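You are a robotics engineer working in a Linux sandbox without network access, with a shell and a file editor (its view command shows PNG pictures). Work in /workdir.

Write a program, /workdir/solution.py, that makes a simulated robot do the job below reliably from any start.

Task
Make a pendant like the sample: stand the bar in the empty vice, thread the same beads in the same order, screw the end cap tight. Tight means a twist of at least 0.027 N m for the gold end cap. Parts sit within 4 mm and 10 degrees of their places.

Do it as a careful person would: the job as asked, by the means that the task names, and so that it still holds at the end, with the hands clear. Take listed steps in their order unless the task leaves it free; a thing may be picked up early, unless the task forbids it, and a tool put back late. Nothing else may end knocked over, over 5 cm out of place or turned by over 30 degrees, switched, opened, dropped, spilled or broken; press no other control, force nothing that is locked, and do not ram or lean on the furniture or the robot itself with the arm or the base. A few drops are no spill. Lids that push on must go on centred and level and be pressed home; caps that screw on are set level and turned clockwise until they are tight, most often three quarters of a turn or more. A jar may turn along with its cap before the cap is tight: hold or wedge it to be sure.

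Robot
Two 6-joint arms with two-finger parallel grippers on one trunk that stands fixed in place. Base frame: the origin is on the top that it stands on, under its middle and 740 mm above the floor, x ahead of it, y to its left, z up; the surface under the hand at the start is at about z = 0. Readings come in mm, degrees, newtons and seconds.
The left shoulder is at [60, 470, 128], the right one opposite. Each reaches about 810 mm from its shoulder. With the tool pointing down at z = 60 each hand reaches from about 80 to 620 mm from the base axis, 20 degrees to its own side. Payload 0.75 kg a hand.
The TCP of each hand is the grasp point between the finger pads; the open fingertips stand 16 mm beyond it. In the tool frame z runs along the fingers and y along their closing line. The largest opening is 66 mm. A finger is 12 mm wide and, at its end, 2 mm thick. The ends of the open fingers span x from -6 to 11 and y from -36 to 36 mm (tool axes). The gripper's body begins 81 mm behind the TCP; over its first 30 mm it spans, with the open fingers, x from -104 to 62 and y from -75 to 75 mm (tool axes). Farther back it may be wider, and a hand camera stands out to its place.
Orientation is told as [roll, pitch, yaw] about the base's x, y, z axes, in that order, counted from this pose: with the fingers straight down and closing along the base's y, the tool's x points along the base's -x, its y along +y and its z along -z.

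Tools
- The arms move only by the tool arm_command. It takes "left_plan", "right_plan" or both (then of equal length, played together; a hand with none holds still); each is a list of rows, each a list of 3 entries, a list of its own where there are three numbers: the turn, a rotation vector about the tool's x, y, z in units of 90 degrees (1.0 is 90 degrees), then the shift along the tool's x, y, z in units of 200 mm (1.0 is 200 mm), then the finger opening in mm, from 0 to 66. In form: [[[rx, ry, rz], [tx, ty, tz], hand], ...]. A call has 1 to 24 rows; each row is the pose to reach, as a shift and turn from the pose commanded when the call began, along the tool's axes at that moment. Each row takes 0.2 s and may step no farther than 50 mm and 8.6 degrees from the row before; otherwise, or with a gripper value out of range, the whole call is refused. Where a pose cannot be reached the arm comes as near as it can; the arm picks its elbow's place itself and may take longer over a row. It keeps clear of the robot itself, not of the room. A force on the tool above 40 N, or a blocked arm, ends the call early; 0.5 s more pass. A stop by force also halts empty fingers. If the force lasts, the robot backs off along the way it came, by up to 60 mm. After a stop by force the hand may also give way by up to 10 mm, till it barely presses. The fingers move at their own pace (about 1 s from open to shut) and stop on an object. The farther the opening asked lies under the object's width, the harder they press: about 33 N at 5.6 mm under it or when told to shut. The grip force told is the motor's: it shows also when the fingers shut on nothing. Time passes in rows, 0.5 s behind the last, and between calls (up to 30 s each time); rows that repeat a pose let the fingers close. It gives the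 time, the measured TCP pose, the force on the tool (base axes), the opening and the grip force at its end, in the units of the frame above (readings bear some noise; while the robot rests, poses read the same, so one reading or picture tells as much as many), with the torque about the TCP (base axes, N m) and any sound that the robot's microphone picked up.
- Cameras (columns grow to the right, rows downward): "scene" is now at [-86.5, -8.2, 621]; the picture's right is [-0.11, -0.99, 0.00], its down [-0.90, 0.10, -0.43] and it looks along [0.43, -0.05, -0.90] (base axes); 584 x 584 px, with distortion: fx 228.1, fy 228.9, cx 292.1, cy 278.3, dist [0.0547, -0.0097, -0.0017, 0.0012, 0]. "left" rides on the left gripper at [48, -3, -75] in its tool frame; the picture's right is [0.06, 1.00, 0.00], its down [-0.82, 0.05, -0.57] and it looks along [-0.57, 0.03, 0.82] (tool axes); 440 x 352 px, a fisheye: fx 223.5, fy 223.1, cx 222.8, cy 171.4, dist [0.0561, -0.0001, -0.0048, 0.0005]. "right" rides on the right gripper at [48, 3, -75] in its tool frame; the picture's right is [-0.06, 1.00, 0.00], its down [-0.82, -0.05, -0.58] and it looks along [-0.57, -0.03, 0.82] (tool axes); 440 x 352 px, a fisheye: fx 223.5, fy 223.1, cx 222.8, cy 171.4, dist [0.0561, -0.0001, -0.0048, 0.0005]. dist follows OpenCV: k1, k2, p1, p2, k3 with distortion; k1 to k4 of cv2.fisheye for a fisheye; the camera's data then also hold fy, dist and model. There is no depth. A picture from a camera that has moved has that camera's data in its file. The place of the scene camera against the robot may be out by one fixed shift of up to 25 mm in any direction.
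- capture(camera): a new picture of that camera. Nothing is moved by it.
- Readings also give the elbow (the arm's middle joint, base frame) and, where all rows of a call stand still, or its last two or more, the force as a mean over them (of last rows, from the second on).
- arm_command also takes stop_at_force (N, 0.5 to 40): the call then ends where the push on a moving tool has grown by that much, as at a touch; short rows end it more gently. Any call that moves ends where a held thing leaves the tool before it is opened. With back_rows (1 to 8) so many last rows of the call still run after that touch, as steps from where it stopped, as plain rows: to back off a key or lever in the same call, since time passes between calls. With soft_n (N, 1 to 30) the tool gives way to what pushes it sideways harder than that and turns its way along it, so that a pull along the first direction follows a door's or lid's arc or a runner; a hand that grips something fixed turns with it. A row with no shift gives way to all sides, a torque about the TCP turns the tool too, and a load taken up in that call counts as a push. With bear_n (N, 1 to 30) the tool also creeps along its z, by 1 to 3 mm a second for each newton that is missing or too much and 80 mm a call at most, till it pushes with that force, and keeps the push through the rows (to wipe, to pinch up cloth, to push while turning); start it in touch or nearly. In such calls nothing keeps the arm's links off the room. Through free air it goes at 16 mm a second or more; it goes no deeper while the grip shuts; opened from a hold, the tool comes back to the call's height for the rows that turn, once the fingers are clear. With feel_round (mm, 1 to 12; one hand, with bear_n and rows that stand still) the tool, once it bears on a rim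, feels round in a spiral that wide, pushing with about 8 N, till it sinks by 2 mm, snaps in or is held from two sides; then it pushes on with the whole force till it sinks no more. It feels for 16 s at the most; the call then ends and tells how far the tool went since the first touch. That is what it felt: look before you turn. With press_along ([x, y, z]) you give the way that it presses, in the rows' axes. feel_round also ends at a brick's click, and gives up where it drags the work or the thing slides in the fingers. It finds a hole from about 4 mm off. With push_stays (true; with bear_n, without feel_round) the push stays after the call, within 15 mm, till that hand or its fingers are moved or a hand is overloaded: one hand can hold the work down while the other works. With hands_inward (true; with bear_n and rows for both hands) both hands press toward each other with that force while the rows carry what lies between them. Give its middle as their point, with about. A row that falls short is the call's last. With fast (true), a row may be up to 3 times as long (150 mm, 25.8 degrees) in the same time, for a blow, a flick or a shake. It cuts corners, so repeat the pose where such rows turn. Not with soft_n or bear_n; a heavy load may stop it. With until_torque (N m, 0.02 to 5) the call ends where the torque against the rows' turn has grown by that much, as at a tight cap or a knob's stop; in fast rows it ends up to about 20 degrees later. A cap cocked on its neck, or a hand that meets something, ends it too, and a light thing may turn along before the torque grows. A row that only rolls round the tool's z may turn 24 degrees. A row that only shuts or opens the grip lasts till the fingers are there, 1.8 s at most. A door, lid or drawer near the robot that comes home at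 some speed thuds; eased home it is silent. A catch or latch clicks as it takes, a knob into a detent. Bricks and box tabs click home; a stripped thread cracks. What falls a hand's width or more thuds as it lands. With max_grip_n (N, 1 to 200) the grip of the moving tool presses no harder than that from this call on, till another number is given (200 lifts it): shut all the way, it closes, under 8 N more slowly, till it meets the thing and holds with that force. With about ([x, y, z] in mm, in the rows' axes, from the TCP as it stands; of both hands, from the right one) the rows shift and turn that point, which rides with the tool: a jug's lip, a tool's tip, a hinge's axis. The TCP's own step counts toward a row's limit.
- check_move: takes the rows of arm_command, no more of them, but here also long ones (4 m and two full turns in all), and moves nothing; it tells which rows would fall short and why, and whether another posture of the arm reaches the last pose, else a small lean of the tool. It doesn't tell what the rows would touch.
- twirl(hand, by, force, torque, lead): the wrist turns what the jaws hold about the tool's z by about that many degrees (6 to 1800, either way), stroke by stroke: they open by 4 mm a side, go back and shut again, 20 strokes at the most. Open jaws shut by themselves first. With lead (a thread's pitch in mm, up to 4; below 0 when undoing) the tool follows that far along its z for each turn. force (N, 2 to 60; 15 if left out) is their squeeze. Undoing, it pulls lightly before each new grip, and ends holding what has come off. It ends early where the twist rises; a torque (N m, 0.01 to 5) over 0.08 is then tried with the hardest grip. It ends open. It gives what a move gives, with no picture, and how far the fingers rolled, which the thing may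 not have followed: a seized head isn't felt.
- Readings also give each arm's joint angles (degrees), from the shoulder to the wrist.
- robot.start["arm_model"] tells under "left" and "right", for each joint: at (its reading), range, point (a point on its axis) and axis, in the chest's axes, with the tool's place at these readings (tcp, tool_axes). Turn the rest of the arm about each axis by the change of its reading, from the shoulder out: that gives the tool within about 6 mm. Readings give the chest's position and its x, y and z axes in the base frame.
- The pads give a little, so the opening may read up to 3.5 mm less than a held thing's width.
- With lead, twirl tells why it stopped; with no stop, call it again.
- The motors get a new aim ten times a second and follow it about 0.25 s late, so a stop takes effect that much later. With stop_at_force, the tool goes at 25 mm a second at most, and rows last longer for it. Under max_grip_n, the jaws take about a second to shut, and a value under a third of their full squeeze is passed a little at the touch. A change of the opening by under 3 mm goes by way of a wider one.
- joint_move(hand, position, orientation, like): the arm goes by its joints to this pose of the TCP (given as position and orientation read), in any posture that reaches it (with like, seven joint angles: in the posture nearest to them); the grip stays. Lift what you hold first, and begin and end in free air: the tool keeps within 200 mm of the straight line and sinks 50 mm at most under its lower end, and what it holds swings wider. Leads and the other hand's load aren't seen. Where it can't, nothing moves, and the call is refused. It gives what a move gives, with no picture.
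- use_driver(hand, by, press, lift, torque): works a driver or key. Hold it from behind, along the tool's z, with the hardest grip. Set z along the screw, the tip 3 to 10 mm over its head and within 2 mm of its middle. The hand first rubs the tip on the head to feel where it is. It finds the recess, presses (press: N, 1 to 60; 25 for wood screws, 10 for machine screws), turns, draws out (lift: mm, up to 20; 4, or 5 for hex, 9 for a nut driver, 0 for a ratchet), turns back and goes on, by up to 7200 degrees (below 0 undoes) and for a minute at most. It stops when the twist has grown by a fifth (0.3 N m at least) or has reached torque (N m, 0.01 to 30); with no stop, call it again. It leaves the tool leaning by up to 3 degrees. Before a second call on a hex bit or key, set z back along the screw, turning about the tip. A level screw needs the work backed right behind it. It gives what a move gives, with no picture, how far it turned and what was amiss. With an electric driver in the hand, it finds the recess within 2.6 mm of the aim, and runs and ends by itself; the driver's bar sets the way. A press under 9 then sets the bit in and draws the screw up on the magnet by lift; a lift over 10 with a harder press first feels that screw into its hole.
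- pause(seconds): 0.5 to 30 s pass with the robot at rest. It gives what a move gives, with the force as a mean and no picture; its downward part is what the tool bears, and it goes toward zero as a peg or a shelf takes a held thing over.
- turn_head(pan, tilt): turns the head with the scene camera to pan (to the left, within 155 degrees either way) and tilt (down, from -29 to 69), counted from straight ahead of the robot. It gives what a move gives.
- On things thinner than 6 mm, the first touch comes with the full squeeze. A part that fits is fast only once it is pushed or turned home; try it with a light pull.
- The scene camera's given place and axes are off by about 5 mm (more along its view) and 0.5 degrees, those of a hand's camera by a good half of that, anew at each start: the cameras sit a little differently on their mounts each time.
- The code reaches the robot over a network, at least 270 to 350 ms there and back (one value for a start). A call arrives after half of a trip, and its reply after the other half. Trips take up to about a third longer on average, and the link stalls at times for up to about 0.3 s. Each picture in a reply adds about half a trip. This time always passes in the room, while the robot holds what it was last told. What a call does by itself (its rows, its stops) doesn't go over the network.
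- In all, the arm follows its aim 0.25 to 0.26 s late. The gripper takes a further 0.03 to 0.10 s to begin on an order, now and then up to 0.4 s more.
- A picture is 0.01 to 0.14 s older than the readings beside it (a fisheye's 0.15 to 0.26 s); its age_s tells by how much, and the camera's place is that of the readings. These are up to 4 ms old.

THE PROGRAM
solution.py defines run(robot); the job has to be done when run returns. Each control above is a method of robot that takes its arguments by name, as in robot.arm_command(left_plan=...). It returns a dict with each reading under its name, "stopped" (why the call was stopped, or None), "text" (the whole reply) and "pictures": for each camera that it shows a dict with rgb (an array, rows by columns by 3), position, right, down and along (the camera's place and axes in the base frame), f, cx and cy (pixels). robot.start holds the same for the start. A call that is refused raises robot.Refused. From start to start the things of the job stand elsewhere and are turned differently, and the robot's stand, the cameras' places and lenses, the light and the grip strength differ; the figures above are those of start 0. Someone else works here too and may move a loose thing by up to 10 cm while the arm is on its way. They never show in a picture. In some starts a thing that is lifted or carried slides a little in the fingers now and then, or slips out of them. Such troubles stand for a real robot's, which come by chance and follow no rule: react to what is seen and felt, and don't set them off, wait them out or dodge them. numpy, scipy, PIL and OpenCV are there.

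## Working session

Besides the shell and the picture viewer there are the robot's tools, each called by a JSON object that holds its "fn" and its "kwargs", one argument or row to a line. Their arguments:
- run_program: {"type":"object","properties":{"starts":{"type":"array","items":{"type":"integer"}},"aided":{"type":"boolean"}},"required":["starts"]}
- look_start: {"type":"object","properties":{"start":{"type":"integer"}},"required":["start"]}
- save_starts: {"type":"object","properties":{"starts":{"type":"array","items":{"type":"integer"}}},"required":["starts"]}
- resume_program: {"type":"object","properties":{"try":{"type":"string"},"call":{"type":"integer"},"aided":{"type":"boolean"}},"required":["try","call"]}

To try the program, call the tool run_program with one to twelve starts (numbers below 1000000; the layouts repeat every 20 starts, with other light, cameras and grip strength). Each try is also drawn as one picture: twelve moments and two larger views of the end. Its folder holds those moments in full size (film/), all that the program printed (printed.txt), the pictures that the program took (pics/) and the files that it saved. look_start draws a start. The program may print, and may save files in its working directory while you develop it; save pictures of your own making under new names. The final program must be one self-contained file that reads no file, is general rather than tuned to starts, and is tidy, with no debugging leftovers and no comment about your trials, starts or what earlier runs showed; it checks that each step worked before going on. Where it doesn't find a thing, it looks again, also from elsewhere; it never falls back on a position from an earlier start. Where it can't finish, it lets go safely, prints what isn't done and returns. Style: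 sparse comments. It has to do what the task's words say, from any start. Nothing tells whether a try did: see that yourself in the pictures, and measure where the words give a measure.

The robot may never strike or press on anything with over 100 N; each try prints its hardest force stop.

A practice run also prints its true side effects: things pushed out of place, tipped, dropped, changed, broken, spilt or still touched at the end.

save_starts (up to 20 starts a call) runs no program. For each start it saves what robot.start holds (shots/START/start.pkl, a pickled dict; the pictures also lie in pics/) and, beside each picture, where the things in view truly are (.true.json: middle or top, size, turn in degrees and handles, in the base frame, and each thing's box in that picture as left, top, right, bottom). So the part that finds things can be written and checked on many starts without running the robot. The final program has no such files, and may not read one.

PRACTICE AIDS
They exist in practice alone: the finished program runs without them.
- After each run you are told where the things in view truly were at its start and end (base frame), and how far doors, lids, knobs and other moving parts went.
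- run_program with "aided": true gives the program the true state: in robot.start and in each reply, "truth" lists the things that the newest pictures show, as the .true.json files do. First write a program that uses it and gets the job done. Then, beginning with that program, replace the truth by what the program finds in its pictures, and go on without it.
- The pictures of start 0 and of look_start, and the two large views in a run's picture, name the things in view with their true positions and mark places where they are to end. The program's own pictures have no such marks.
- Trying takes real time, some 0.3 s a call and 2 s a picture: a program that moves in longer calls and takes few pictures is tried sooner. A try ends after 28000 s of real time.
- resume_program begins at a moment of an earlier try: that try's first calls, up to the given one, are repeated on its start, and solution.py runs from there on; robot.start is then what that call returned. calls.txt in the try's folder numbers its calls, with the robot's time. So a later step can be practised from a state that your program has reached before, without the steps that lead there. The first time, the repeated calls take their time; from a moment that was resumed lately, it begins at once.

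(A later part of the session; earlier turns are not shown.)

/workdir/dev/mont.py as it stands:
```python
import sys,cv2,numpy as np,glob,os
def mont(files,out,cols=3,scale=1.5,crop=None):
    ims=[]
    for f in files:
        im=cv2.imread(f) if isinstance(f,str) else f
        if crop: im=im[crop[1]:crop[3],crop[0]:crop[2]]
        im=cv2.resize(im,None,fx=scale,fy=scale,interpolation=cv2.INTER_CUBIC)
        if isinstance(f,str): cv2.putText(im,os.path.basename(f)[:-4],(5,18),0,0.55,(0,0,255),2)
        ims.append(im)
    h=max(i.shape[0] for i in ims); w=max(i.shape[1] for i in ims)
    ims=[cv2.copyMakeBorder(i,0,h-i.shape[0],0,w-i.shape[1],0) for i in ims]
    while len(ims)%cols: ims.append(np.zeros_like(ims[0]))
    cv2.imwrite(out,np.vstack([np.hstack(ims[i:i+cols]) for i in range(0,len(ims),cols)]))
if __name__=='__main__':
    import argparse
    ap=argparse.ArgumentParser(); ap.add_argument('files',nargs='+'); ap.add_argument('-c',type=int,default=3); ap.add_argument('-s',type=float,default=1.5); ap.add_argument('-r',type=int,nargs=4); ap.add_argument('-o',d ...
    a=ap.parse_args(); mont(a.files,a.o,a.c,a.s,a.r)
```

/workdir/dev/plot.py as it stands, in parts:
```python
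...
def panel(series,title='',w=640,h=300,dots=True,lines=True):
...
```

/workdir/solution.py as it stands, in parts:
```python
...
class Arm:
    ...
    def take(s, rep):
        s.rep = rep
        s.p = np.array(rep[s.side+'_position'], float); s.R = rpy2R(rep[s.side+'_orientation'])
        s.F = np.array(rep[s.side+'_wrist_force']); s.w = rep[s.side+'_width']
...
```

```bash
mkdir -p /workdir/src; cd /workdir; cat > src/a_core.py <<'EOF'
"""Make a bead pendant like the sample: bar into the vice, beads onto the bar, cap screwed tight.

Lengths are in mm and angles in degrees, in the robot's base frame unless said otherwise.
"""
import cv2
import numpy as np
from scipy import ndimage
from scipy.optimize import least_squares
from scipy.spatial.transform import Rotation

UP = np.array([0.0, 0.0, 1.0])
TOOL_DOWN = np.diag([-1.0, 1.0, -1.0])


class Trouble(Exception):
    """A step that did not work and cannot be made good."""


# ---------------------------------------------------------------- geometry

def rot_y(deg):
    c, s = np.cos(np.radians(deg)), np.sin(np.radians(deg))
    return np.array([[c, 0, s], [0, 1, 0], [-s, 0, c]])


def rot_z(deg):
    c, s = np.cos(np.radians(deg)), np.sin(np.radians(deg))
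    return np.array([[c, -s, 0], [s, c, 0], [0, 0, 1]])


def from_rotvec(deg):
    return cv2.Rodrigues(np.radians(np.asarray(deg, float)))[0]


def to_rotvec(R):
    return Rotation.from_matrix(R).as_rotvec(degrees=True)


def wrap(deg, period=360.0):
    return (deg + period / 2) % period - period / 2


def norm(v):
    return np.linalg.norm(v, axis=-1)


def unit(v):
    return v / np.maximum(norm(v), 1e-9)[..., None]


def heading(v):
    return np.degrees(np.arctan2(v[1], v[0]))


def flat_dir(deg):
    return rot_z(deg)[:, 0]


def at_height(p, z):
    return np.array([p[0], p[1], z], float)


def tool_axes(yaw, lean=0.0):
    """Fingers down, the camera looking towards `yaw`; with `lean` the tips swing that way too."""
    return rot_z(yaw) @ rot_y(-lean) @ TOOL_DOWN


def yaw_of(R):
    return heading(R[:, 1]) - 90


# ---------------------------------------------------------------- pictures

class View:
    """A picture together with the place and axes of its camera."""

    def __init__(self, picture):
        self.rgb = np.asarray(picture["rgb"])
        self.focal = np.array([picture["f"], picture.get("fy", picture["f"])], float)
        self.middle = np.array([picture["cx"], picture["cy"]], float)
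        self.dist = np.array(picture.get("dist", np.zeros(5)), float)
        self.fisheye = picture.get("model") == "fisheye"
        self.pos = np.array(picture["position"], float)
        u, _, vt = np.linalg.svd(np.array([picture["right"], picture["down"], picture["along"]]).T)
        self.R = u @ vt

    def pixel(self, local):
        k = self.dist
        if self.fisheye:
            r = np.maximum(np.hypot(local[..., 0], local[..., 1]), 1e-9)
            t = np.arctan2(r, local[..., 2])
            s = t * t
            xy = local[..., :2] * (t * (1 + s * (k[0] + s * (k[1] + s * (k[2] + s * k[3])))) / r)[..., None]
        else:
            x, y = np.moveaxis(local[..., :2] / np.maximum(local[..., 2:], 1e-3), -1, 0)
            s = np.minimum(x * x + y * y, 4.0)
            g = 1 + s * (k[0] + s * (k[1] + s * k[4]))
            xy = np.stack([x * g + 2 * k[2] * x * y + k[3] * (s + 2 * x * x),
                           y * g + 2 * k[3] * x * y + k[2] * (s + 2 * y * y)], -1)
        return xy * self.focal + self.middle

    def project(self, points):
        return self.pixel((np.asarray(points, float) - self.pos) @ self.R)

    def ray(self, uv):
        uv = np.asarray(uv, float)
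        guess = (uv - self.middle) / self.focal
        for _ in range(12):
            if self.fisheye:
                t = np.maximum(norm(guess), 1e-9)[..., None]
                local = np.concatenate([guess * np.sin(t) / t, np.cos(t)], -1)
            else:
                local = unit(np.concatenate([guess, np.ones_like(guess[..., :1])], -1))
            guess = guess + 0.85 * (uv - self.pixel(local)) / self.focal
        return local @ self.R.T

    def hit(self, uv, z):
        d = self.ray(uv)
        return self.pos + d * ((z - self.pos[2]) / np.minimum(d[..., 2], -1e-3))[..., None]

    def px_per_mm(self, point):
        return self.focal[0] / norm(np.asarray(point) - self.pos)

    def inside(self, uv, margin=0):
        h, w = self.rgb.shape[:2]
        return ((uv[..., 0] >= margin) & (uv[..., 0] <= w - 1 - margin)
                & (uv[..., 1] >= margin) & (uv[..., 1] <= h - 1 - margin))


def sample(image, uv):
    """Bilinear values of a float32 image at any array of pixels."""
    flat = np.asarray(uv, np.float32).reshape(-1, 2)
    pad = np.zeros((-len(flat) % 1024, 2), np.float32)
    grid = np.concatenate([flat, pad]).reshape(-1, 1024, 2)
    out = cv2.remap(image, grid, None, cv2.INTER_LINEAR, borderMode=cv2.BORDER_REPLICATE)
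    return out.reshape(-1, *image.shape[2:])[:len(flat)].reshape(uv.shape[:-1] + image.shape[2:])


def find_edges(image, uv, normal, reach, sign=0):
    """Offsets along the normals to the strongest steps in the image, and their strengths.

    With a sign, only steps that rise (1) or fall (-1) along the normal count.
    """
    t = np.arange(-reach - 1.5, reach + 1.51, 0.25)
    values = sample(image, uv[:, None] + t[None, :, None] * normal[:, None])
    step = values[:, 4:] - values[:, :-4]
    if step.ndim == 3:
        step = norm(step)
    else:
        step = np.maximum(step * sign, 0) if sign else np.abs(step)
    t = t[2:-2]
    best = (step * (np.abs(t) <= reach) * (1 - 0.3 * np.abs(t) / reach)).argmax(1)
    peak = step[np.arange(len(uv)), best]
    weight = np.maximum(step - 0.6 * peak[:, None], 0) * (np.abs(t[None] - t[best][:, None]) < 1.8)
    return (weight * t).sum(1) / (weight.sum(1) + 1e-9), peak


def fit_outline(image, outline, x0, reaches, spread, sign=0, faint=0.0):
    """Fit parameters so that outline(x) -> (pixels, normals, valid) lies on edges of the image.

    Returns the parameters and the share of the valid points that met an edge.
    """
    x0 = np.array(x0, float)
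    x, share = x0.copy(), 0.0
    for reach in reaches:
        uv, normal, valid = outline(x)
        offset, strength = find_edges(image, uv, normal, reach, sign)
        use = valid & (strength > faint)
        if use.sum() < len(x) + 3:
            return x, 0.0
        target = uv + normal * offset[:, None]

        def misfit(y):
            return np.r_[((outline(y)[0] - target) * normal).sum(1)[use], (y - x0) / spread * 0.3]

        fit = least_squares(misfit, x, loss="cauchy", f_scale=max(0.35, reach / 8), max_nfev=12)
        x = fit.x
        share = (np.abs(fit.fun[:use.sum()]) < 0.6).sum() / valid.sum()
    return x, share


def outline_of(view, points, tangents, shift=0.0):
    """Pixels and unit normals (to the left of the tangents, seen from the camera) of 3D edge points."""
    uv = view.project(points + shift)
    d = unit(view.project(points + shift + 0.01 * unit(tangents)) - uv)
    return uv, np.stack([d[:, 1], -d[:, 0]], -1)


def along_edges(edges, count):
    """Points and tangents spread over straight edges, leaving out their ends."""
    t = np.linspace(0.12, 0.88, count)[:, None]
    points = np.concatenate([a + t * (b - a) for a, b in edges])
    return points, np.repeat([b - a for a, b in edges], count, axis=0)
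EOF
cat > src/b_arm.py <<'EOF'


# ---------------------------------------------------------------- arms

TIP_Z = 16.0
TIP_X = 3.5
OPEN = 66.0
ROLL_LIMIT = 165.0
# Edges of a finger's end in the tool frame, y counted from the pad.
FINGER_EDGES = np.array([[[12.3, 11.3, -3.3], [8.6, 1.9, 15.9]],
                         [[8.6, -0.1, 15.9], [-1.1, -0.1, 15.9]],
                         [[-1.1, -0.1, 15.9], [-11.8, 3.0, -13.3]]])
FRICTION = np.array([0.27, 0.62, 0.42, 0.15, 0.15, 0.2])


class Arm:
    """One arm: its kinematics, the errors of its readings, its moves and its camera.

    Poses handed in and out are true ones; the robot's own numbers are called read or aimed.
    """

    def __init__(self, robot, side):
        self.robot, self.side = robot, side
        model = robot.start["arm_model"][side]
        joint = np.array(model["point"], float)
        self.shoulder = joint[1] + robot.start["chest position"]
        self.upper, self.fore = norm(joint[3] - joint[1]), norm(joint[5] - joint[3])
        self.hand = norm(np.array(model["tcp"]) - joint[5])
        self.offsets = np.zeros(6)
        self.flex = np.zeros(6)
        self.opening = OPEN
        self.read(robot.start)
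        self.aim = self.forward(self.q)
        self.aim_known = False
        self.lag = np.zeros(6)
        first = View(robot.start["pictures"][side])
        p, R = self.forward(self.q)
        self.cam_pos, self.cam_R = R.T @ (first.pos - p), R.T @ first.R

    # kinematics

    def forward(self, q):
        plane = rot_z(q[0])
        fore = plane @ rot_y(q[1] + q[2])
        R = fore @ rot_z(q[3]) @ rot_y(q[4]) @ rot_z(q[5])
        wrist = self.shoulder + self.upper * (plane @ rot_y(q[1]))[:, 2] + self.fore * fore[:, 2]
        return wrist + self.hand * R[:, 2], R

    def inverse(self, p, R):
        d = p - self.hand * R[:, 2] - self.shoulder
        a, b, c = self.upper, self.fore, norm(d)
        bend = np.arccos(np.clip((c * c - a * a - b * b) / (2 * a * b), -1, 1))
        lift = np.arctan2(np.hypot(d[0], d[1]), d[2]) - np.arctan2(b * np.sin(bend), a + b * np.cos(bend))
        arm = [heading(d), np.degrees(lift), np.degrees(bend)]
        W = (rot_z(arm[0]) @ rot_y(arm[1] + arm[2])).T @ R
        wrist = [np.arctan2(W[1, 2], W[0, 2]), np.arccos(np.clip(W[2, 2], -1, 1)), np.arctan2(W[2, 1], -W[2, 0])]
        return np.r_[arm, np.degrees(wrist)]

    def loads(self, q):
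        """How much the hand's weight bears on each joint, near 1 at most."""
        p, R = self.forward(q)
        plane = rot_z(q[0])
        mass = p - 120 * R[:, 2] - 20 * R[:, 0]
        wrist = p - self.hand * R[:, 2]
        elbow = self.shoulder + self.upper * (plane @ rot_y(q[1]))[:, 2]
        fore = plane @ rot_y(q[1] + q[2])
        joints = [(self.shoulder, plane[:, 1], 600), (elbow, plane[:, 1], 300),
                  (wrist, fore[:, 2], 100), (wrist, (fore @ rot_z(q[3]))[:, 1], 100)]
        return np.array([0] + [(axis[1] * (mass - at)[0] - axis[0] * (mass - at)[1]) / arm
                               for at, axis, arm in joints] + [0])

    def true_pose(self, q):
        return self.forward(q + self.offsets + self.flex * self.loads(q))

    def joints_for(self, p, R):
        q = self.inverse(p, R) - self.offsets
        return q - self.flex * self.loads(q)

    def can_reach(self, p, R, bend=16.0):
        q = self.joints_for(p, R)
        return bool(bend < q[2] < 158 and -80 < q[1] < 78 and abs(q[3]) < 100 and 12 < q[4] < 121
                    and abs(q[5]) < ROLL_LIMIT)

    # readings

    def read(self, reply):
        self.reply = reply
        R = Rotation.from_euler("xyz", reply[self.side + "_orientation"], degrees=True).as_matrix() @ TOOL_DOWN
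        self.q = self.inverse(np.array(reply[self.side + "_position"], float), R)
        self.width = reply[self.side + "_width"]

    @property
    def pose(self):
        return self.true_pose(self.q)

    def point(self, local):
        p, R = self.pose
        return p + R @ local

    def look(self):
        view = View(self.robot.capture(camera=self.side)["pictures"][self.side])
        view.arm, view.q, view.width = self, self.q.copy(), self.width
        return self.place_view(view)

    def place_view(self, view):
        view.tool = p, R = self.true_pose(view.q)
        view.pos, view.R = p + R @ self.cam_pos, R @ self.cam_R
        return view

    def find_own_fingers(self, views):
        """Correct the camera's place on the hand by where the open fingertips show."""
        found = []
        for view in views:
            p, R = view.tool
            edges = []
            for side in (-1, 1):
                ends = (FINGER_EDGES + [0, view.width / 2, 0]) * [1, side, 1]
                edges += list(ends if side < 0 else ends[:, ::-1])
            points, tangents = along_edges(edges, 10)

            def outline(x):
                uv, normal = outline_of(view, p + (points - x) @ R.T, tangents @ R.T)
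                return uv, normal, np.ones(len(uv), bool)

            grey = cv2.GaussianBlur(view.rgb.astype(np.float32).mean(2), (0, 0), 0.6)
            shift, share = fit_outline(grey, outline, np.zeros(3), (24, 14, 8, 4, 3, 3), 8.0, sign=1)
            if share > 0.8:
                found.append(shift)
        if found:
            self.cam_pos = self.cam_pos + np.median(found, axis=0)
        return len(found)

    # moves

    def send(self, aims, opening=None, **options):
        """Play joint aims as rows. Returns the reply of the last call."""
        self.opening = self.opening if opening is None else float(opening)
        poses = [self.forward(q) for q in aims]
        for i in range(0, len(poses), 24):
            p0, R0 = self.aim
            rows = [[(to_rotvec(R0.T @ R) / 90).tolist(), (R0.T @ (p - p0) / 200).tolist(), self.opening]
                    for p, R in poses[i:i + 24]]
            reply = self.robot.arm_command(**{self.side + "_plan": rows}, **options)
            self.read(reply)
            self.aim = poses[i:i + 24][-1]
            if reply["stopped"] or "out of reach" in reply["text"]:
                self.lose_aim()
                break
        return self.reply

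    def lose_aim(self):
        self.lag = np.zeros(6)
        self.aim, self.aim_known = self.forward(self.q - self.sag(self.q)), False

    def regain_aim(self):
        """Rows are relative; a joint move is the only order that names an absolute pose."""
        p, R = self.forward(self.q - self.sag(self.q))
        angles = Rotation.from_matrix(R @ TOOL_DOWN).as_euler("xyz", degrees=True)
        self.read(self.robot.joint_move(hand=self.side, position=p.tolist(), orientation=angles.tolist(),
                                        like=self.reply[self.side + "_joint angles"]))
        self.aim, self.aim_known, self.lag = (p, R), True, np.zeros(6)

    def sag(self, q):
        return SAG * self.loads(q)

    def line(self, p, R, step, start=None):
        """True poses along a straight line; the roll takes the way that its joint allows."""
        p0, R0 = self.pose if start is None else start
        q0, q1 = self.inverse(p0, R0), self.inverse(p, R)
        turn = wrap(q1[0] - q0[0]) - (q1[5] - q0[5])
        rest = to_rotvec(R0.T @ rot_z(-turn) @ R)
        if norm(rest) > 60:
            spin = to_rotvec(R @ R0.T)[2]
            turn += wrap(spin - turn)
            rest = to_rotvec(R0.T @ rot_z(-turn) @ R)
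        n = int(max(1, np.ceil(norm(p - p0) / step), np.ceil((abs(turn) + norm(rest)) / 6.5)))
        return [(p0 + t * (p - p0), rot_z(t * turn) @ R0 @ from_rotvec(t * rest)) for t in np.arange(1, n + 1) / n]

    def follow(self, poses, opening=None, hold=1, **options):
        """Go through true poses, aiming each joint ahead by its friction and sag."""
        aims, last = [], self.q
        for pose in poses:
            q = self.joints_for(*pose)
            self.lag = np.clip(self.lag + 4 * (q - last), -FRICTION, FRICTION)
            aims.append(q + self.lag - self.sag(q))
            last = q
        return self.send(aims + aims[-1:] * hold, opening, **options)

    def move(self, p, R=None, opening=None, step=25.0, **options):
        return self.follow(self.line(np.asarray(p, float), self.pose[1] if R is None else R, step), opening, **options)

    def grip(self, opening, rows=1, **options):
        return self.send([self.inverse(*self.aim)] * rows, opening, **options)

    def settle(self, p, R, local=None, across=0.4, upright=1.0, tries=12):
        """Bring the tool point `local` to where it would be in this pose, against the joints' friction."""
        local = np.array([0, 0, TIP_Z]) if local is None else local
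        goal, q = p + R @ local, self.joints_for(p, R)
        for _ in range(tries):
            miss = goal - self.point(local)
            if norm(miss[:2]) < across and abs(miss[2]) < upright:
                return True
            short = q - self.q
            ahead = self.inverse(*self.aim) - self.q + self.sag(q)
            slack = np.maximum(0.75 * FRICTION - ahead * np.sign(short), 0) * (np.abs(short) > 0.06)
            self.send([self.inverse(*self.aim) + 0.7 * short + np.sign(short) * slack])
        self.lag = np.clip(self.inverse(*self.aim) - self.q + self.sag(q), -FRICTION, FRICTION)
        miss = goal - self.point(local)
        return bool(norm(miss[:2]) < across and abs(miss[2]) < upright)


SAG = np.array([0, 0.8, 0.0, 0.0, 0.0, 0])
EOF
cat > tmp/main.py <<'EOF'


import pickle
def run(robot):
    rng=np.random.default_rng(int(robot.start['left_position'][0]*10)); log=[]
    arms=[Arm(robot,s) for s in ('left','right')]
    for A,sg in zip(arms,(1,-1)):
        t=A.reply['t']; q=A.q.copy(); A.regain_aim(); print(A.reply['t']-t,(A.q-q).round(2),A.reply['text'][:200] if sg>0 else '')
        A.move([330,sg*380,250],tool_axes(0))
    for A,sg in zip(arms,(1,-1)):
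        n=0
        while n<45:
            p=np.array([rng.uniform(140,470),sg*rng.uniform(-90,300),rng.uniform(165,200)])
            R=tool_axes(heading(p-A.shoulder)+rng.uniform(-140,140),rng.uniform(-30,30)*(n%3==0))
            if not all(A.can_reach(*x) for x in A.line(p,R,25)): continue
            n+=1; q0=A.q.copy()
            rep=A.move(p,R); log.append((A.side,'move',q0,A.inverse(*A.aim),A.q.copy(),A.loads(A.q),A.lag.copy(),A.aim_known))
            if not A.aim_known: print('lost',p,rep['stopped'],rep['text'][-200:]); A.regain_aim()
            if n%4==0:
                for k in range(10):
                    A.settle(p,R,across=0,tries=1); log.append((A.side,'settle',k,p+R[:,2]*16-A.point(np.array([0,0,16.])),A.joints_for(p,R)-A.q))
        A.move([330,sg*380,250],tool_axes(0))
    pickle.dump(log,open('log.pkl','wb'))
EOF
cat src/a_core.py src/b_arm.py tmp/main.py > solution.py
```

```text
(no output)
```

{"fn": "run_program", "kwargs": {
  "starts": [1,6]
}}

```text
start 1: the program ran to its end; ended at 677 s after 339 calls; force stops 0; side effects: none; picture: runs/007_start1/film.png
truly, at the start (base frame, mm): bead vice middle [183.0, -182.0, 12.0], turned -89.0 degrees; pendant bar middle [269.0, 133.0, 57.0], turned 180.0 degrees; silver spacer bead middle [159.0, 44.0, 16.0], turned 0.0 degrees; teal drum bead middle [350.0, 42.0, 6.0], turned -32.0 degrees; purple drum bead middle [154.0, 1.0, 18.0], turned 143.0 degrees; orange drum bead middle [324.0, -22.0, 6.0], turned -175.0 degrees; blue drum bead middle [440.0, -97.0, 6.0], turned -151.0 degrees; silver spacer bead middle [89.0, -53.0, 4.0], turned 83.0 degrees; gold end cap middle [302.0, -98.0, 18.0], turned 74.0 degrees; pink drum bead middle [229.0, -100.0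, 18.0], turned 90.0 degrees; green drum bead middle [181.0, -56.0, 18.0], turned 90.0 degrees; sample pendant middle [190.0, 195.0, 64.0], turned 90.0 degrees
truly, at the end (base frame, mm): bead vice middle [183.0, -182.0, 12.0], turned -89.0 degrees; pendant bar middle [269.0, 133.0, 57.0], turned 180.0 degrees; teal drum bead middle [350.0, 42.0, 6.0], turned -32.0 degrees; purple drum bead middle [154.0, 1.0, 18.0], turned 143.0 degrees; orange drum bead middle [324.0, -22.0, 6.0], turned -175.0 degrees; blue drum bead middle [440.0, -97.0, 6.0], turned -151.0 degrees; gold end cap middle [302.0, -98.0, 18.0], turned 74.0 degrees; sample pendant middle [190.0, 195.0, 64.0], turned 90.0 degrees; pink drum bead middle [229.0, -100.0, 18.0], turned 90.0 degrees; beading board middle [229.0, 60.0, 13.0], turned 90.0 degrees; green drum bead middle [181.0, -56.0, 18.0], turned 90.0 degrees
0.9 [ 0.02 -0.07  0.12  0.   -0.05  0.02] t: 0.9
left_position: [396.3, 470.0, 290.0]
left_orientation: [0.0, 1.0, -0.3]
left_wrist_force: [2.8, -0.8, 3.2]
left_wrist_torque: [0.01, 0.0, 0.02]
left_width: 65.9
left_grasp_force: 0.0
left_joint
4.0 [ 0.05 -0.01  0.31 -0.14 -0.31  0.02]

start 6: the program ran to its end; ended at 664 s after 339 calls; force stops 0; side effects: none; picture: runs/007_start6/film.png
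truly, at the start (base frame, mm): bead vice middle [102.0, -219.0, 12.0], turned 165.0 degrees; pendant bar middle [269.0, 33.0, 57.0], turned 180.0 degrees; silver spacer bead middle [274.0, -150.0, 16.0], turned 77.0 degrees; teal drum bead middle [426.0, -69.0, 6.0], turned -13.0 degrees; purple drum bead middle [291.0, -45.0, 18.0], turned 88.0 degrees; orange drum bead middle [107.0, -157.0, 6.0], turned 147.0 degrees; blue drum bead middle [221.0, 187.0, 6.0], turned 18.0 degrees; silver spacer bead middle [85.0, -108.0, 4.0], turned -85.0 degrees; gold end cap middle [307.0, -97.0, 18.0], turned 73.0 degrees; pink drum bead middle [229.0, -200.0, 18.0], turned 90.0 degrees; green drum bead middle [181.0, -156.0, 18.0], turned 90.0 degrees; beading board middle [229.0, -40.0, 13.0], turned 90.0 degrees
truly, at the end (base frame, mm): bead vice middle [102.0, -219.0, 12.0], turned 165.0 degrees; pendant bar middle [269.0, 33.0, 57.0], turned 180.0 degrees; silver spacer bead middle [274.0, -150.0, 16.0], turned 77.0 degrees; teal drum bead middle [426.0, -69.0, 6.0], turned -13.0 degrees; purple drum bead middle [291.0, -45.0, 18.0], turned 88.0 degrees; orange drum bead middle [107.0, -157.0, 6.0], turned 147.0 degrees; blue drum bead middle [221.0, 187.0, 6.0], turned 18.0 degrees; gold end cap middle [307.0, -97.0, 18.0], turned 73.0 degrees; pink drum bead middle [229.0, -200.0, 18.0], turned 90.0 degrees; green drum bead middle [181.0, -156.0, 18.0], turned 90.0 degrees; sample pendant middle [190.0, 95.0, 64.0], turned 90.0 degrees; beading board middle [229.0, -40.0, 13.0], turned 90.0 degrees
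0.9 [ 0.07  0.03 -0.01  0.    0.08  0.07] t: 0.9
left_position: [396.2, 471.5, 291.5]
left_orientation: [0.0, 1.2, 0.0]
left_wrist_force: [2.6, 0.7, 3.6]
left_wrist_torque: [0.0, 0.01, -0.01]
left_width: 66.0
left_grasp_force: 0.0
left_joint 
4.0 [ 0.03 -0.04  0.28  0.06 -0.16  0.05]
```

```bash
cd /workdir; cat > tmp/a.py <<'EOF'
import pickle,numpy as np
np.set_printoptions(precision=2,suppress=True,linewidth=200)
for st in (1,6):
  log=pickle.load(open(f'runs/007_start{st}/log.pkl','rb'))
  for s in ('left','right'):
    M=[l for l in log if l[0]==s and l[1]=='move']
    E=np.array([l[4]-l[3] for l in M]); G=np.array([l[5] for l in M]); S=np.array([l[6] for l in M])/np.array([0.27, 0.62, 0.42, 0.15, 0.15, 0.2]); D=np.array([l[4]-l[2] for l in M])
    out=[]
    for j in range(6):
        A=np.c_[np.ones(len(E)),G[:,j],-S[:,j]]; c=np.linalg.lstsq(A,E[:,j],rcond=None)[0]; out.append(np.r_[c,(E[:,j]-A@c).std()])
    print(st,s,'const/load/fric/res'); print(np.array(out).T)
  for k in (0,1,2,3,5,7,9):
    X=np.array([l[3] for l in log if l[1]=='settle' and l[2]==k]); Q=np.array([l[4] for l in log if l[1]=='settle' and l[2]==k]); print(k,np.median(np.hypot(X[:,0],X[:,1])).round(2),np.sqrt((X**2).mean(0)),np.sqrt((Q**2).mean(0)))
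EOF
python3 tmp/a.py
```

```text
1 left const/load/fric/res
[[-0.   -0.08  0.28  0.02 -0.01  0.02]
 [ 0.    1.39  0.28  0.31  0.24  0.  ]
 [ 0.32  0.58  0.43  0.09  0.08  0.31]
 [ 0.14  0.24  0.34  0.14  0.24  0.18]]
1 right const/load/fric/res
[[ 0.05 -0.06  0.56 -0.06 -0.01  0.03]
 [ 0.    1.18  0.08 -0.03 -0.29  0.  ]
 [ 0.2   0.51  0.5   0.07  0.12  0.26]
 [ 0.16  0.25  0.36  0.13  0.25  0.2 ]]
0 1.57 [1.69 1.74 3.82] [0.13 0.29 0.55 0.13 0.22 0.13]
1 1.35 [1.2  0.98 3.07] [0.13 0.28 0.38 0.1  0.2  0.18]
2 0.82 [0.82 0.55 3.09] [0.12 0.25 0.43 0.11 0.25 0.17]
3 0.95 [0.87 0.77 2.57] [0.09 0.18 0.34 0.11 0.17 0.12]
5 1.89 [1.47 1.36 2.54] [0.09 0.16 0.39 0.11 0.2  0.1 ]
7 1.07 [0.92 1.   2.26] [0.08 0.21 0.29 0.11 0.25 0.15]
9 1.31 [0.84 1.13 2.14] [0.08 0.19 0.28 0.11 0.22 0.17]
6 left const/load/fric/res
[[ 0.02 -0.08 -0.5   0.05 -0.08 -0.03]
 [ 0.    1.31  1.21  0.09 -0.    0.  ]
 [ 0.16  0.61  0.6   0.1   0.15  0.32]
 [ 0.12  0.2   0.25  0.1   0.18  0.18]]
6 right const/load/fric/res
[[-0.02  0.14 -0.4   0.03  0.    0.01]
 [ 0.    0.83  1.09  0.31  0.02  0.  ]
 [ 0.25  0.49  0.52  0.13  0.14  0.37]
 [ 0.13  0.22  0.32  0.14  0.23  0.16]]
0 2.08 [1.39 1.91 3.45] [0.12 0.29 0.46 0.11 0.25 0.17]
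1 1.7 [0.98 1.4  2.89] [0.08 0.25 0.39 0.12 0.17 0.19]
2 0.81 [0.81 0.93 3.23] [0.07 0.22 0.35 0.13 0.17 0.16]
3 0.66 [0.79 0.74 2.65] [0.07 0.14 0.42 0.1  0.23 0.15]
5 1.25 [0.98 1.26 2.91] [0.08 0.18 0.47 0.11 0.21 0.11]
7 1.35 [1.06 1.44 2.55] [0.08 0.2  0.26 0.13 0.25 0.13]
9 1.01 [0.93 0.87 2.27] [0.09 0.19 0.34 0.16 0.18 0.1 ]
```

```bash
cd /workdir; cat > tmp/main.py <<'EOF'


import pickle
def run(robot):
    log=[]; A=Arm(robot,'right'); A.regain_aim()
    A.move([230,-40,170],tool_axes(60)); p,R=A.aim
    def rec(tag): log.append((tag,A.inverse(*A.aim),A.q.copy(),A.aim[0].copy(),A.pose[0],np.array(A.reply['right_wrist_force']),np.array(A.reply['right_wrist_torque']),A.reply['right_joint angles']))
    for k in range(25): A.read(robot.pause(seconds=1)); rec('pause')
    for k in range(40): A.send([A.inverse(p,R)]); rec('null')
    for k in range(10): A.send([A.inverse(p,R)]*10); rec('null10')
    for ax in (R[:,0],R[:,1],R[:,2]):
        for d in np.r_[np.arange(0,6,.2),np.arange(6,-6,-.2),np.arange(-6,0,.4)]:
            A.send([A.inverse(p+ax*d,R)]); rec('sweep')
    pickle.dump((log,p,R),open('log.pkl','wb'))
EOF
cat src/a_core.py src/b_arm.py tmp/main.py > solution.py
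```

```text
(no output)
```

{"fn": "run_program", "kwargs": {
  "starts": [1]
}}

```text
start 1: the program ran to its end; ended at 443 s after 392 calls; force stops 0; side effects: none; picture: runs/008_start1/film.png
truly, at the start (base frame, mm): bead vice middle [183.0, -182.0, 12.0], turned -89.0 degrees; pendant bar middle [269.0, 133.0, 57.0], turned 180.0 degrees; silver spacer bead middle [159.0, 44.0, 16.0], turned 0.0 degrees; teal drum bead middle [350.0, 42.0, 6.0], turned -32.0 degrees; purple drum bead middle [154.0, 1.0, 18.0], turned 143.0 degrees; orange drum bead middle [324.0, -22.0, 6.0], turned -175.0 degrees; blue drum bead middle [440.0, -97.0, 6.0], turned -151.0 degrees; silver spacer bead middle [89.0, -53.0, 4.0], turned 83.0 degrees; gold end cap middle [302.0, -98.0, 18.0], turned 74.0 degrees; pink drum bead middle [229.0, -100.0, 18.0], turned 90.0 degrees; green drum bead middle [181.0, -56.0, 18.0], turned 90.0 degrees; sample pendant middle [190.0, 195.0, 64.0], turned 90.0 degrees
truly, at the end (base frame, mm): bead vice middle [183.0, -182.0, 12.0], turned -89.0 degrees; pendant bar middle [269.0, 133.0, 57.0], turned 180.0 degrees; silver spacer bead middle [159.0, 44.0, 16.0], turned 0.0 degrees; teal drum bead middle [350.0, 42.0, 6.0], turned -32.0 degrees; purple drum bead middle [154.0, 1.0, 18.0], turned 143.0 degrees; orange drum bead middle [324.0, -22.0, 6.0], turned -175.0 degrees; blue drum bead middle [440.0, -97.0, 6.0], turned -151.0 degrees; silver spacer bead middle [89.0, -53.0, 4.0], turned 83.0 degrees; gold end cap middle [302.0, -98.0, 18.0], turned 74.0 degrees; green drum bead middle [181.0, -56.0, 18.0], turned 90.0 degrees; pink drum bead middle [229.0, -100.0, 18.0], turned 90.0 degrees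; beading board middle [229.0, 60.0, 13.0], turned 90.0 degrees; sample pendant middle [190.0, 195.0, 64.0], turned 90.0 degrees
```

```bash
cd /workdir; cat > tmp/a.py <<'EOF'
import sys; sys.path.insert(0,'dev')
from plot import *
import pickle
log,p,R=pickle.load(open('runs/008_start1/log.pkl','rb'))
g=lambda i:np.array([l[i] for l in log])
C=(g(3)-p)@R; P=(g(4)-p)@R; E=g(2)-g(1); F=g(5)@R
grid([panel([C[:,j],P[:,j]],'tool '+'xyz'[j],w=1800,h=240) for j in range(3)]+[panel([E[:,1],E[:,2],E[:,4]],'err q1(b) q2(r) q4(g)',w=1800,h=300),panel([E[:,0],E[:,3],E[:,5]],'err q0 q3 q5',w=1800,h=200),panel(list(F.T),'F tool',w=1800,h=240)],1)
EOF
python3 tmp/a.py
```

```text
(no output)
```

View /workdir/tmp/m.png

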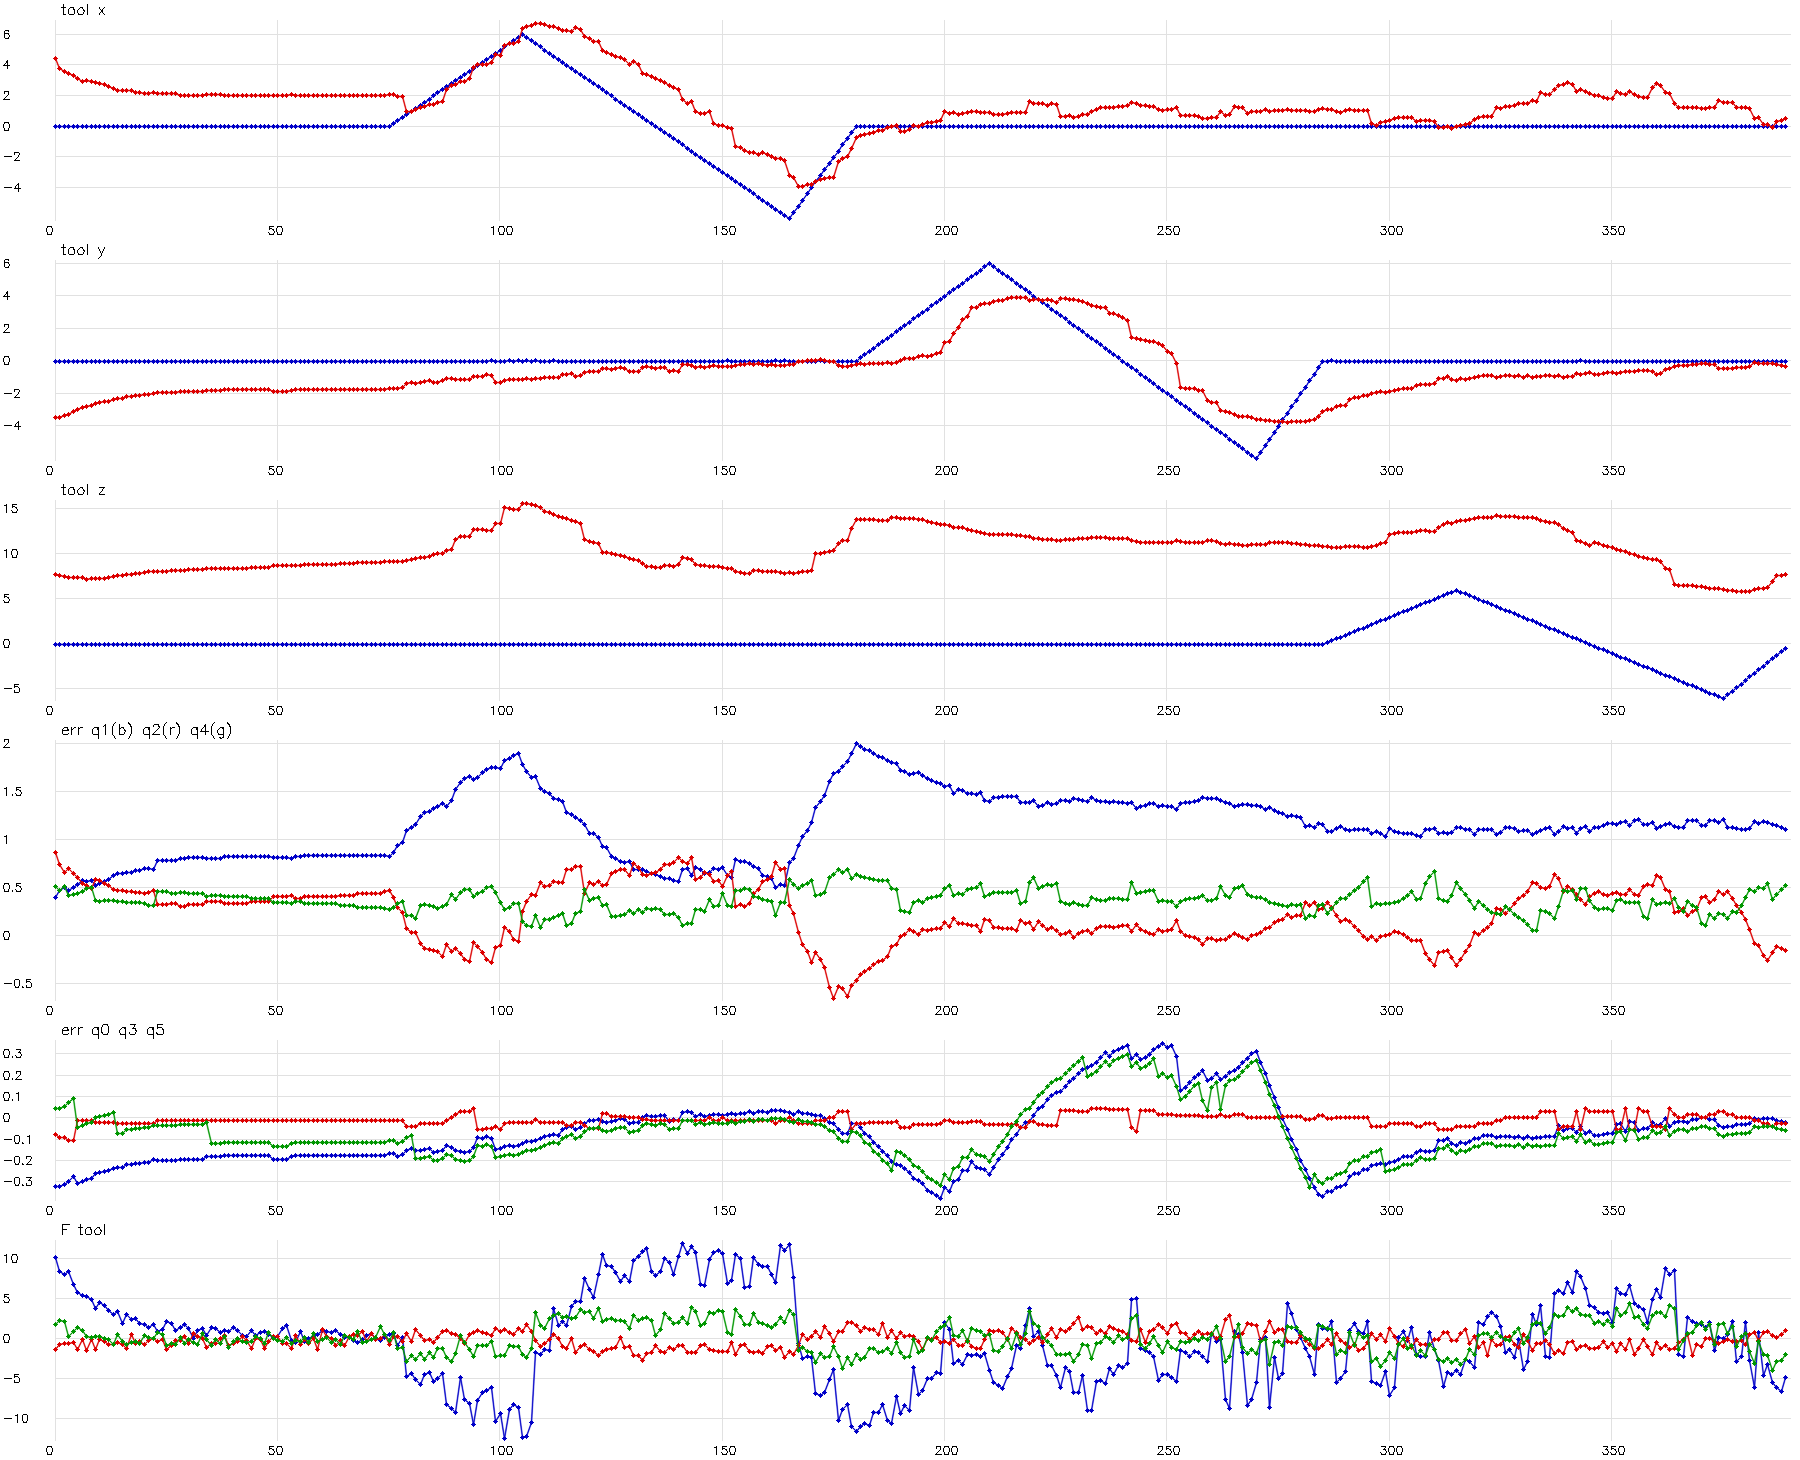

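```bash
cd /workdir; python3 - <<'EOF'
import re
s=open('src/b_arm.py').read()
s=s.replace('''        self.cam_pos, self.cam_R = R.T @ (first.pos - p), R.T @ first.R
''','''        self.told_mount = self.cam_pos, self.cam_R = R.T @ (first.pos - p), R.T @ first.R
''')
s=s.replace('''        view = View(self.robot.capture(camera=self.side)["pictures"][self.side])
        view.arm, view.q, view.width = self, self.q.copy(), self.width
        return self.place_view(view)
''','''        return self.view_of(self.robot.capture(camera=self.side)["pictures"][self.side])

    def view_of(self, picture):
        view = View(picture)
        R = view.R @ self.told_mount[1].T
        self.q = self.inverse(view.pos - R @ self.told_mount[0], R)
        view.arm, view.q, view.width = self, self.q.copy(), self.width
        return self.place_view(view)
''')
s=s.replace('''

SAG = np.array([0, 0.8, 0.0, 0.0, 0.0, 0])
''','')
s=s.replace('''FRICTION = np.array([0.27, 0.62, 0.42, 0.15, 0.15, 0.2])
''','''FRICTION = np.array([0.24, 0.55, 0.5, 0.1, 0.12, 0.3])
SAG = np.array([0.0, 1.15, 0.6, 0.2, 0.0, 0.0])
''')
open('src/b_arm.py','w').write(s)
EOF
cat > src/c_see.py <<'EOF'


# ---------------------------------------------------------------- seeing

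BOARD_SIZE = np.array([380.0, 160.0])
BOARD_Z = 12.0
AREA = np.array([[-60.0, -480.0], [600.0, 480.0]])
# Radius and height of each kind of small part.
DRUM, SPACER, CAP = (7.0, 11.0), (5.5, 8.0), (6.0, 13.0)
HUES = {"orange": 16, "gold": 42, "green": 112, "teal": 170, "blue": 228, "purple": 270, "pink": 342}
FINGER_SOLIDS = [[(8.6, 0, 16), (8.6, 2, 16), (-1.1, 0, 16), (-1.1, 2, 16), (18.4, 27, -35), (18.4, 5, -35),
                  (-20, 27, -35), (-20, 5, -35)],
                 [(18.4, 27, -35), (18.4, 5, -35), (-20, 27, -35), (-20, 5, -35), (32, 28, -58), (32, 5, -58),
                  (-31, 28, -62), (-31, 6, -62)]]


def shape_of(kind):
    return {"silver": SPACER, "gold": CAP}.get(kind, DRUM)


def to_lab(rgb):
    return cv2.cvtColor(np.ascontiguousarray(rgb, np.float32) / 255, cv2.COLOR_RGB2LAB)


def free_pixels(view):
    """The part of a picture that neither the fingers nor the lens's rim cover."""
    if not hasattr(view, "free"):
        h, w = view.rgb.shape[:2]
        view.free = np.ones((h, w), np.uint8)
        if view.fisheye:
            p, R = view.tool
            t = np.linspace(0, 1, 7)[:, None, None, None]
            for side in (-1, 1):
                for solid in FINGER_SOLIDS:
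                    corners = (np.array(solid, float) + [0, view.width / 2, 0]) * [1, side, 1]
                    dense = (corners[:, None] * t + corners[None] * (1 - t)).reshape(-1, 3)
                    hull = cv2.convexHull(view.project(p + dense @ R.T).round().astype(np.int32))
                    cv2.fillConvexPoly(view.free, hull, 0)
            v, u = np.indices((h, w))
            view.free[(np.hypot(u - view.middle[0], v - view.middle[1]) > 245) | (v > h - 40)] = 0
        view.free = view.free.astype(np.float32)
    return view.free


class Plan:
    """A picture redrawn from straight above, on a level plane."""

    def __init__(self, view, z, low=AREA[0], high=AREA[1], cell=1.0):
        self.low, self.cell, self.z = np.array(low, float), cell, z
        x, y = np.meshgrid(np.arange(low[0], high[0], cell), np.arange(low[1], high[1], cell), indexing="ij")
        self.points = np.stack([x, y, np.full_like(x, z)], -1).astype(np.float32)
        uv = view.project(self.points).astype(np.float32)
        self.rgb = cv2.remap(view.rgb, uv, None, cv2.INTER_LINEAR, borderMode=cv2.BORDER_REPLICATE)
        ray = unit(self.points - view.pos.astype(np.float32))
        self.slant = np.degrees(np.arccos(np.clip(-ray[..., 2], -1, 1)))
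        self.valid = (cv2.remap(free_pixels(view), uv, None, cv2.INTER_LINEAR) > 0.99) & (ray @ view.R[:, 2] > 0.2)

    def place(self, row, col):
        return np.r_[self.low + self.cell * np.array([row, col]), self.z]


def peaks(score, least, spacing):
    top = ndimage.maximum_filter(score, spacing)
    rows, cols = np.nonzero((score == top) & (score > least))
    order = np.argsort(-score[rows, cols])
    return list(zip(rows[order], cols[order]))


def colour_name(rgb, white):
    """Name a part by its colour under white light; None where it fits no part."""
    balanced = np.clip(np.asarray(rgb, np.float32) / white * white.mean(), 0, 255)
    hue, saturation, _ = cv2.cvtColor(balanced.astype(np.float32)[None, None] / 255, cv2.COLOR_RGB2HSV)[0, 0]
    name = min(HUES, key=lambda n: abs(wrap(HUES[n] - hue)))
    if name in ("gold", "orange") and saturation < 0.48:
        return "pink" if hue < 12 and saturation > 0.17 else "silver"
    if saturation < (0.14 if name == "pink" else 0.22):
        return "silver"
    return name


def small_things(view, white, around=None, span=150.0):
    """Bead-sized spots that differ from all that lies around them: (colour, point at z = 12, contrast)."""
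    middle = view.pos[:2] if around is None else np.asarray(around)[:2]
    span = 1.2 * view.pos[2] if around is None else span
    low, high = np.maximum(middle - span, AREA[0]), np.minimum(middle + span, AREA[1])
    if (high - low).min() < 40:
        return []
    plan = Plan(view, BOARD_Z, low, high)
    lab = to_lab(plan.rgb)
    light = lab[..., 0]
    detail = np.sqrt(cv2.GaussianBlur((light - cv2.GaussianBlur(light, (0, 0), 2.5)) ** 2, (0, 0), 2.5))
    feature = np.dstack([cv2.GaussianBlur(lab, (0, 0), 2.5) * np.float32([0.7, 1, 1]), 4 * detail])
    h, w = light.shape
    padded = cv2.copyMakeBorder(feature, 20, 20, 20, 20, cv2.BORDER_REPLICATE)
    score = np.full((h, w), np.inf, np.float32)
    for angle in np.radians(np.arange(0, 360, 15)):
        i, j = 20 + int(round(15 * np.cos(angle))), 20 + int(round(15 * np.sin(angle)))
        score = np.minimum(score, ((padded[i:i + h, j:j + w] - feature) ** 2).sum(2))
    clear = cv2.erode(plan.valid.astype(np.uint8), np.ones((19, 19), np.uint8)) > 0
    score = cv2.GaussianBlur(np.sqrt(score), (0, 0), 2) * (clear & (plan.slant < 52))
    found = []
    for row, col in peaks(score, 6.0, 17):
        if not clear[max(row - 1, 0):row + 2, max(col - 1, 0):col + 2].all():
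            continue
        patch = plan.rgb[max(row - 4, 0):row + 5, max(col - 4, 0):col + 5].reshape(-1, 3)
        found.append((colour_name(np.median(patch, axis=0), white), plan.place(row, col), float(score[row, col])))
    return found


def part_outline(view, foot, kind, axis=UP):
    """Silhouette of a bead or cap standing on `foot`: pixels and outward normals."""
    radius, height = shape_of(kind)
    rings = {"silver": [(0, 1), (1, 1)], "gold": [(0, 0.97), (0.6, 1), (0.8, 0.87), (0.93, 0.55), (1, 0.1)]}.get(
        kind, [(0, 0.84), (0.2, 0.95), (0.5, 1), (0.8, 0.95), (1, 0.84)])
    a = unit(np.cross(axis, [0.6, 0.7, 0.4]))
    t = np.radians(np.arange(0, 360, 10))[:, None]
    circle = a * np.cos(t) + np.cross(axis, a) * np.sin(t)
    uv = view.project(np.concatenate([foot + axis * h * height + circle * r * radius for h, r in rings]))
    t = np.radians(np.arange(0, 360, 9))
    normal = np.c_[np.cos(t), np.sin(t)]
    support = uv @ normal.T
    weight = np.exp((support - support.max(0)) * 12)
    return (weight.T @ uv) / weight.sum(0)[:, None], normal


def centre_part(view, guess, kind):
    """Pixel of a standing part's middle, from its silhouette, and how well the silhouette fits."""
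    height = shape_of(kind)[1]
    uv, normal = part_outline(view, guess - UP * height / 2, kind)
    middle = view.project(guess)
    image = cv2.GaussianBlur(to_lab(view.rgb), (0, 0), 0.6) * np.float32([0.6, 1, 1])
    reach = 2.0 + 2.0 * view.px_per_mm(guess)

    def outline(x):
        moved = middle + (uv - middle) * (1 + x[2] / 100) + x[:2]
        return moved, normal, view.inside(moved, 2) & (sample(free_pixels(view), moved + 2 * normal) > 0.5)

    x, share = fit_outline(image, outline, [0, 0, 0], (reach, 0.6 * reach, 2.0), np.array([8, 8, 1.5]), faint=1.5)
    return middle + x[:2], share * outline(x)[2].mean()
EOF
cat > dev/off.py <<'EOF'
import sys,pickle,glob,numpy as np,cv2
sys.path.insert(0,'/workdir/dev')
np.set_printoptions(precision=2,suppress=True,linewidth=200)
for f in sorted(glob.glob('/workdir/src/*.py')): exec(compile(open(f).read(),f,'exec'))
from mont import mont
class FakeRobot:
    def __init__(s,start): s.start=start
def arms_of(st):
    r=FakeRobot(pickle.load(open(f'/workdir/shots/{st}/start.pkl','rb'))); return {s:Arm(r,s) for s in ('left','right')},r
EOF
cat > tmp/a.py <<'EOF'
exec(open('dev/off.py').read())
import time
ims=[]
for st in (2,10,12):
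    log,m=pickle.load(open(f'runs/005_start{st}/log.pkl','rb')); arms,r=arms_of(st)
    for s in arms:
        V=[arms[s].view_of(l[5]) for l in log if l[0]==s]; c=arms[s].cam_pos.copy(); n=arms[s].find_own_fingers(V[:4]); print(st,s,n,arms[s].cam_pos-c)
        for v in (V[1],V[7]):
            arms[s].place_view(v); t=time.time(); F=small_things(v,np.ones(3)); im=cv2.resize(v.rgb[...,::-1],None,fx=1.1,fy=1.1); 
            for k,p,sc in F:
                uv,sh=centre_part(v,p,k); u=(uv*1.1).round().astype(int); cv2.circle(im,tuple(u),10,(0,0,255),1); cv2.putText(im,'%s %.0f %.1f'%(k[:3],sc,sh),tuple(u+[10,4]),0,.4,(255,0,0),1)
            cv2.drawContours(im,[(c*1.1).astype(int) for c in cv2.findContours(free_pixels(v).astype(np.uint8),0,1)[0]],-1,(0,255,0)); ims.append(im)
    print(time.time()-t)
mont(ims,'tmp/m.png',4,1)
EOF
python3 tmp/a.py
```

```text
2 left 4 [-0.37  0.79  0.49]
2 right 4 [0.28 0.63 2.77]
0.3799405097961426
10 left 4 [-0.26 -1.21 -3.23]
10 right 4 [ 0.26 -1.4   1.82]
0.3630378246307373
12 left 3 [-2.98  0.3   4.96]
12 right 4 [ 2.57 -1.19 -3.81]
0.5096402168273926
```

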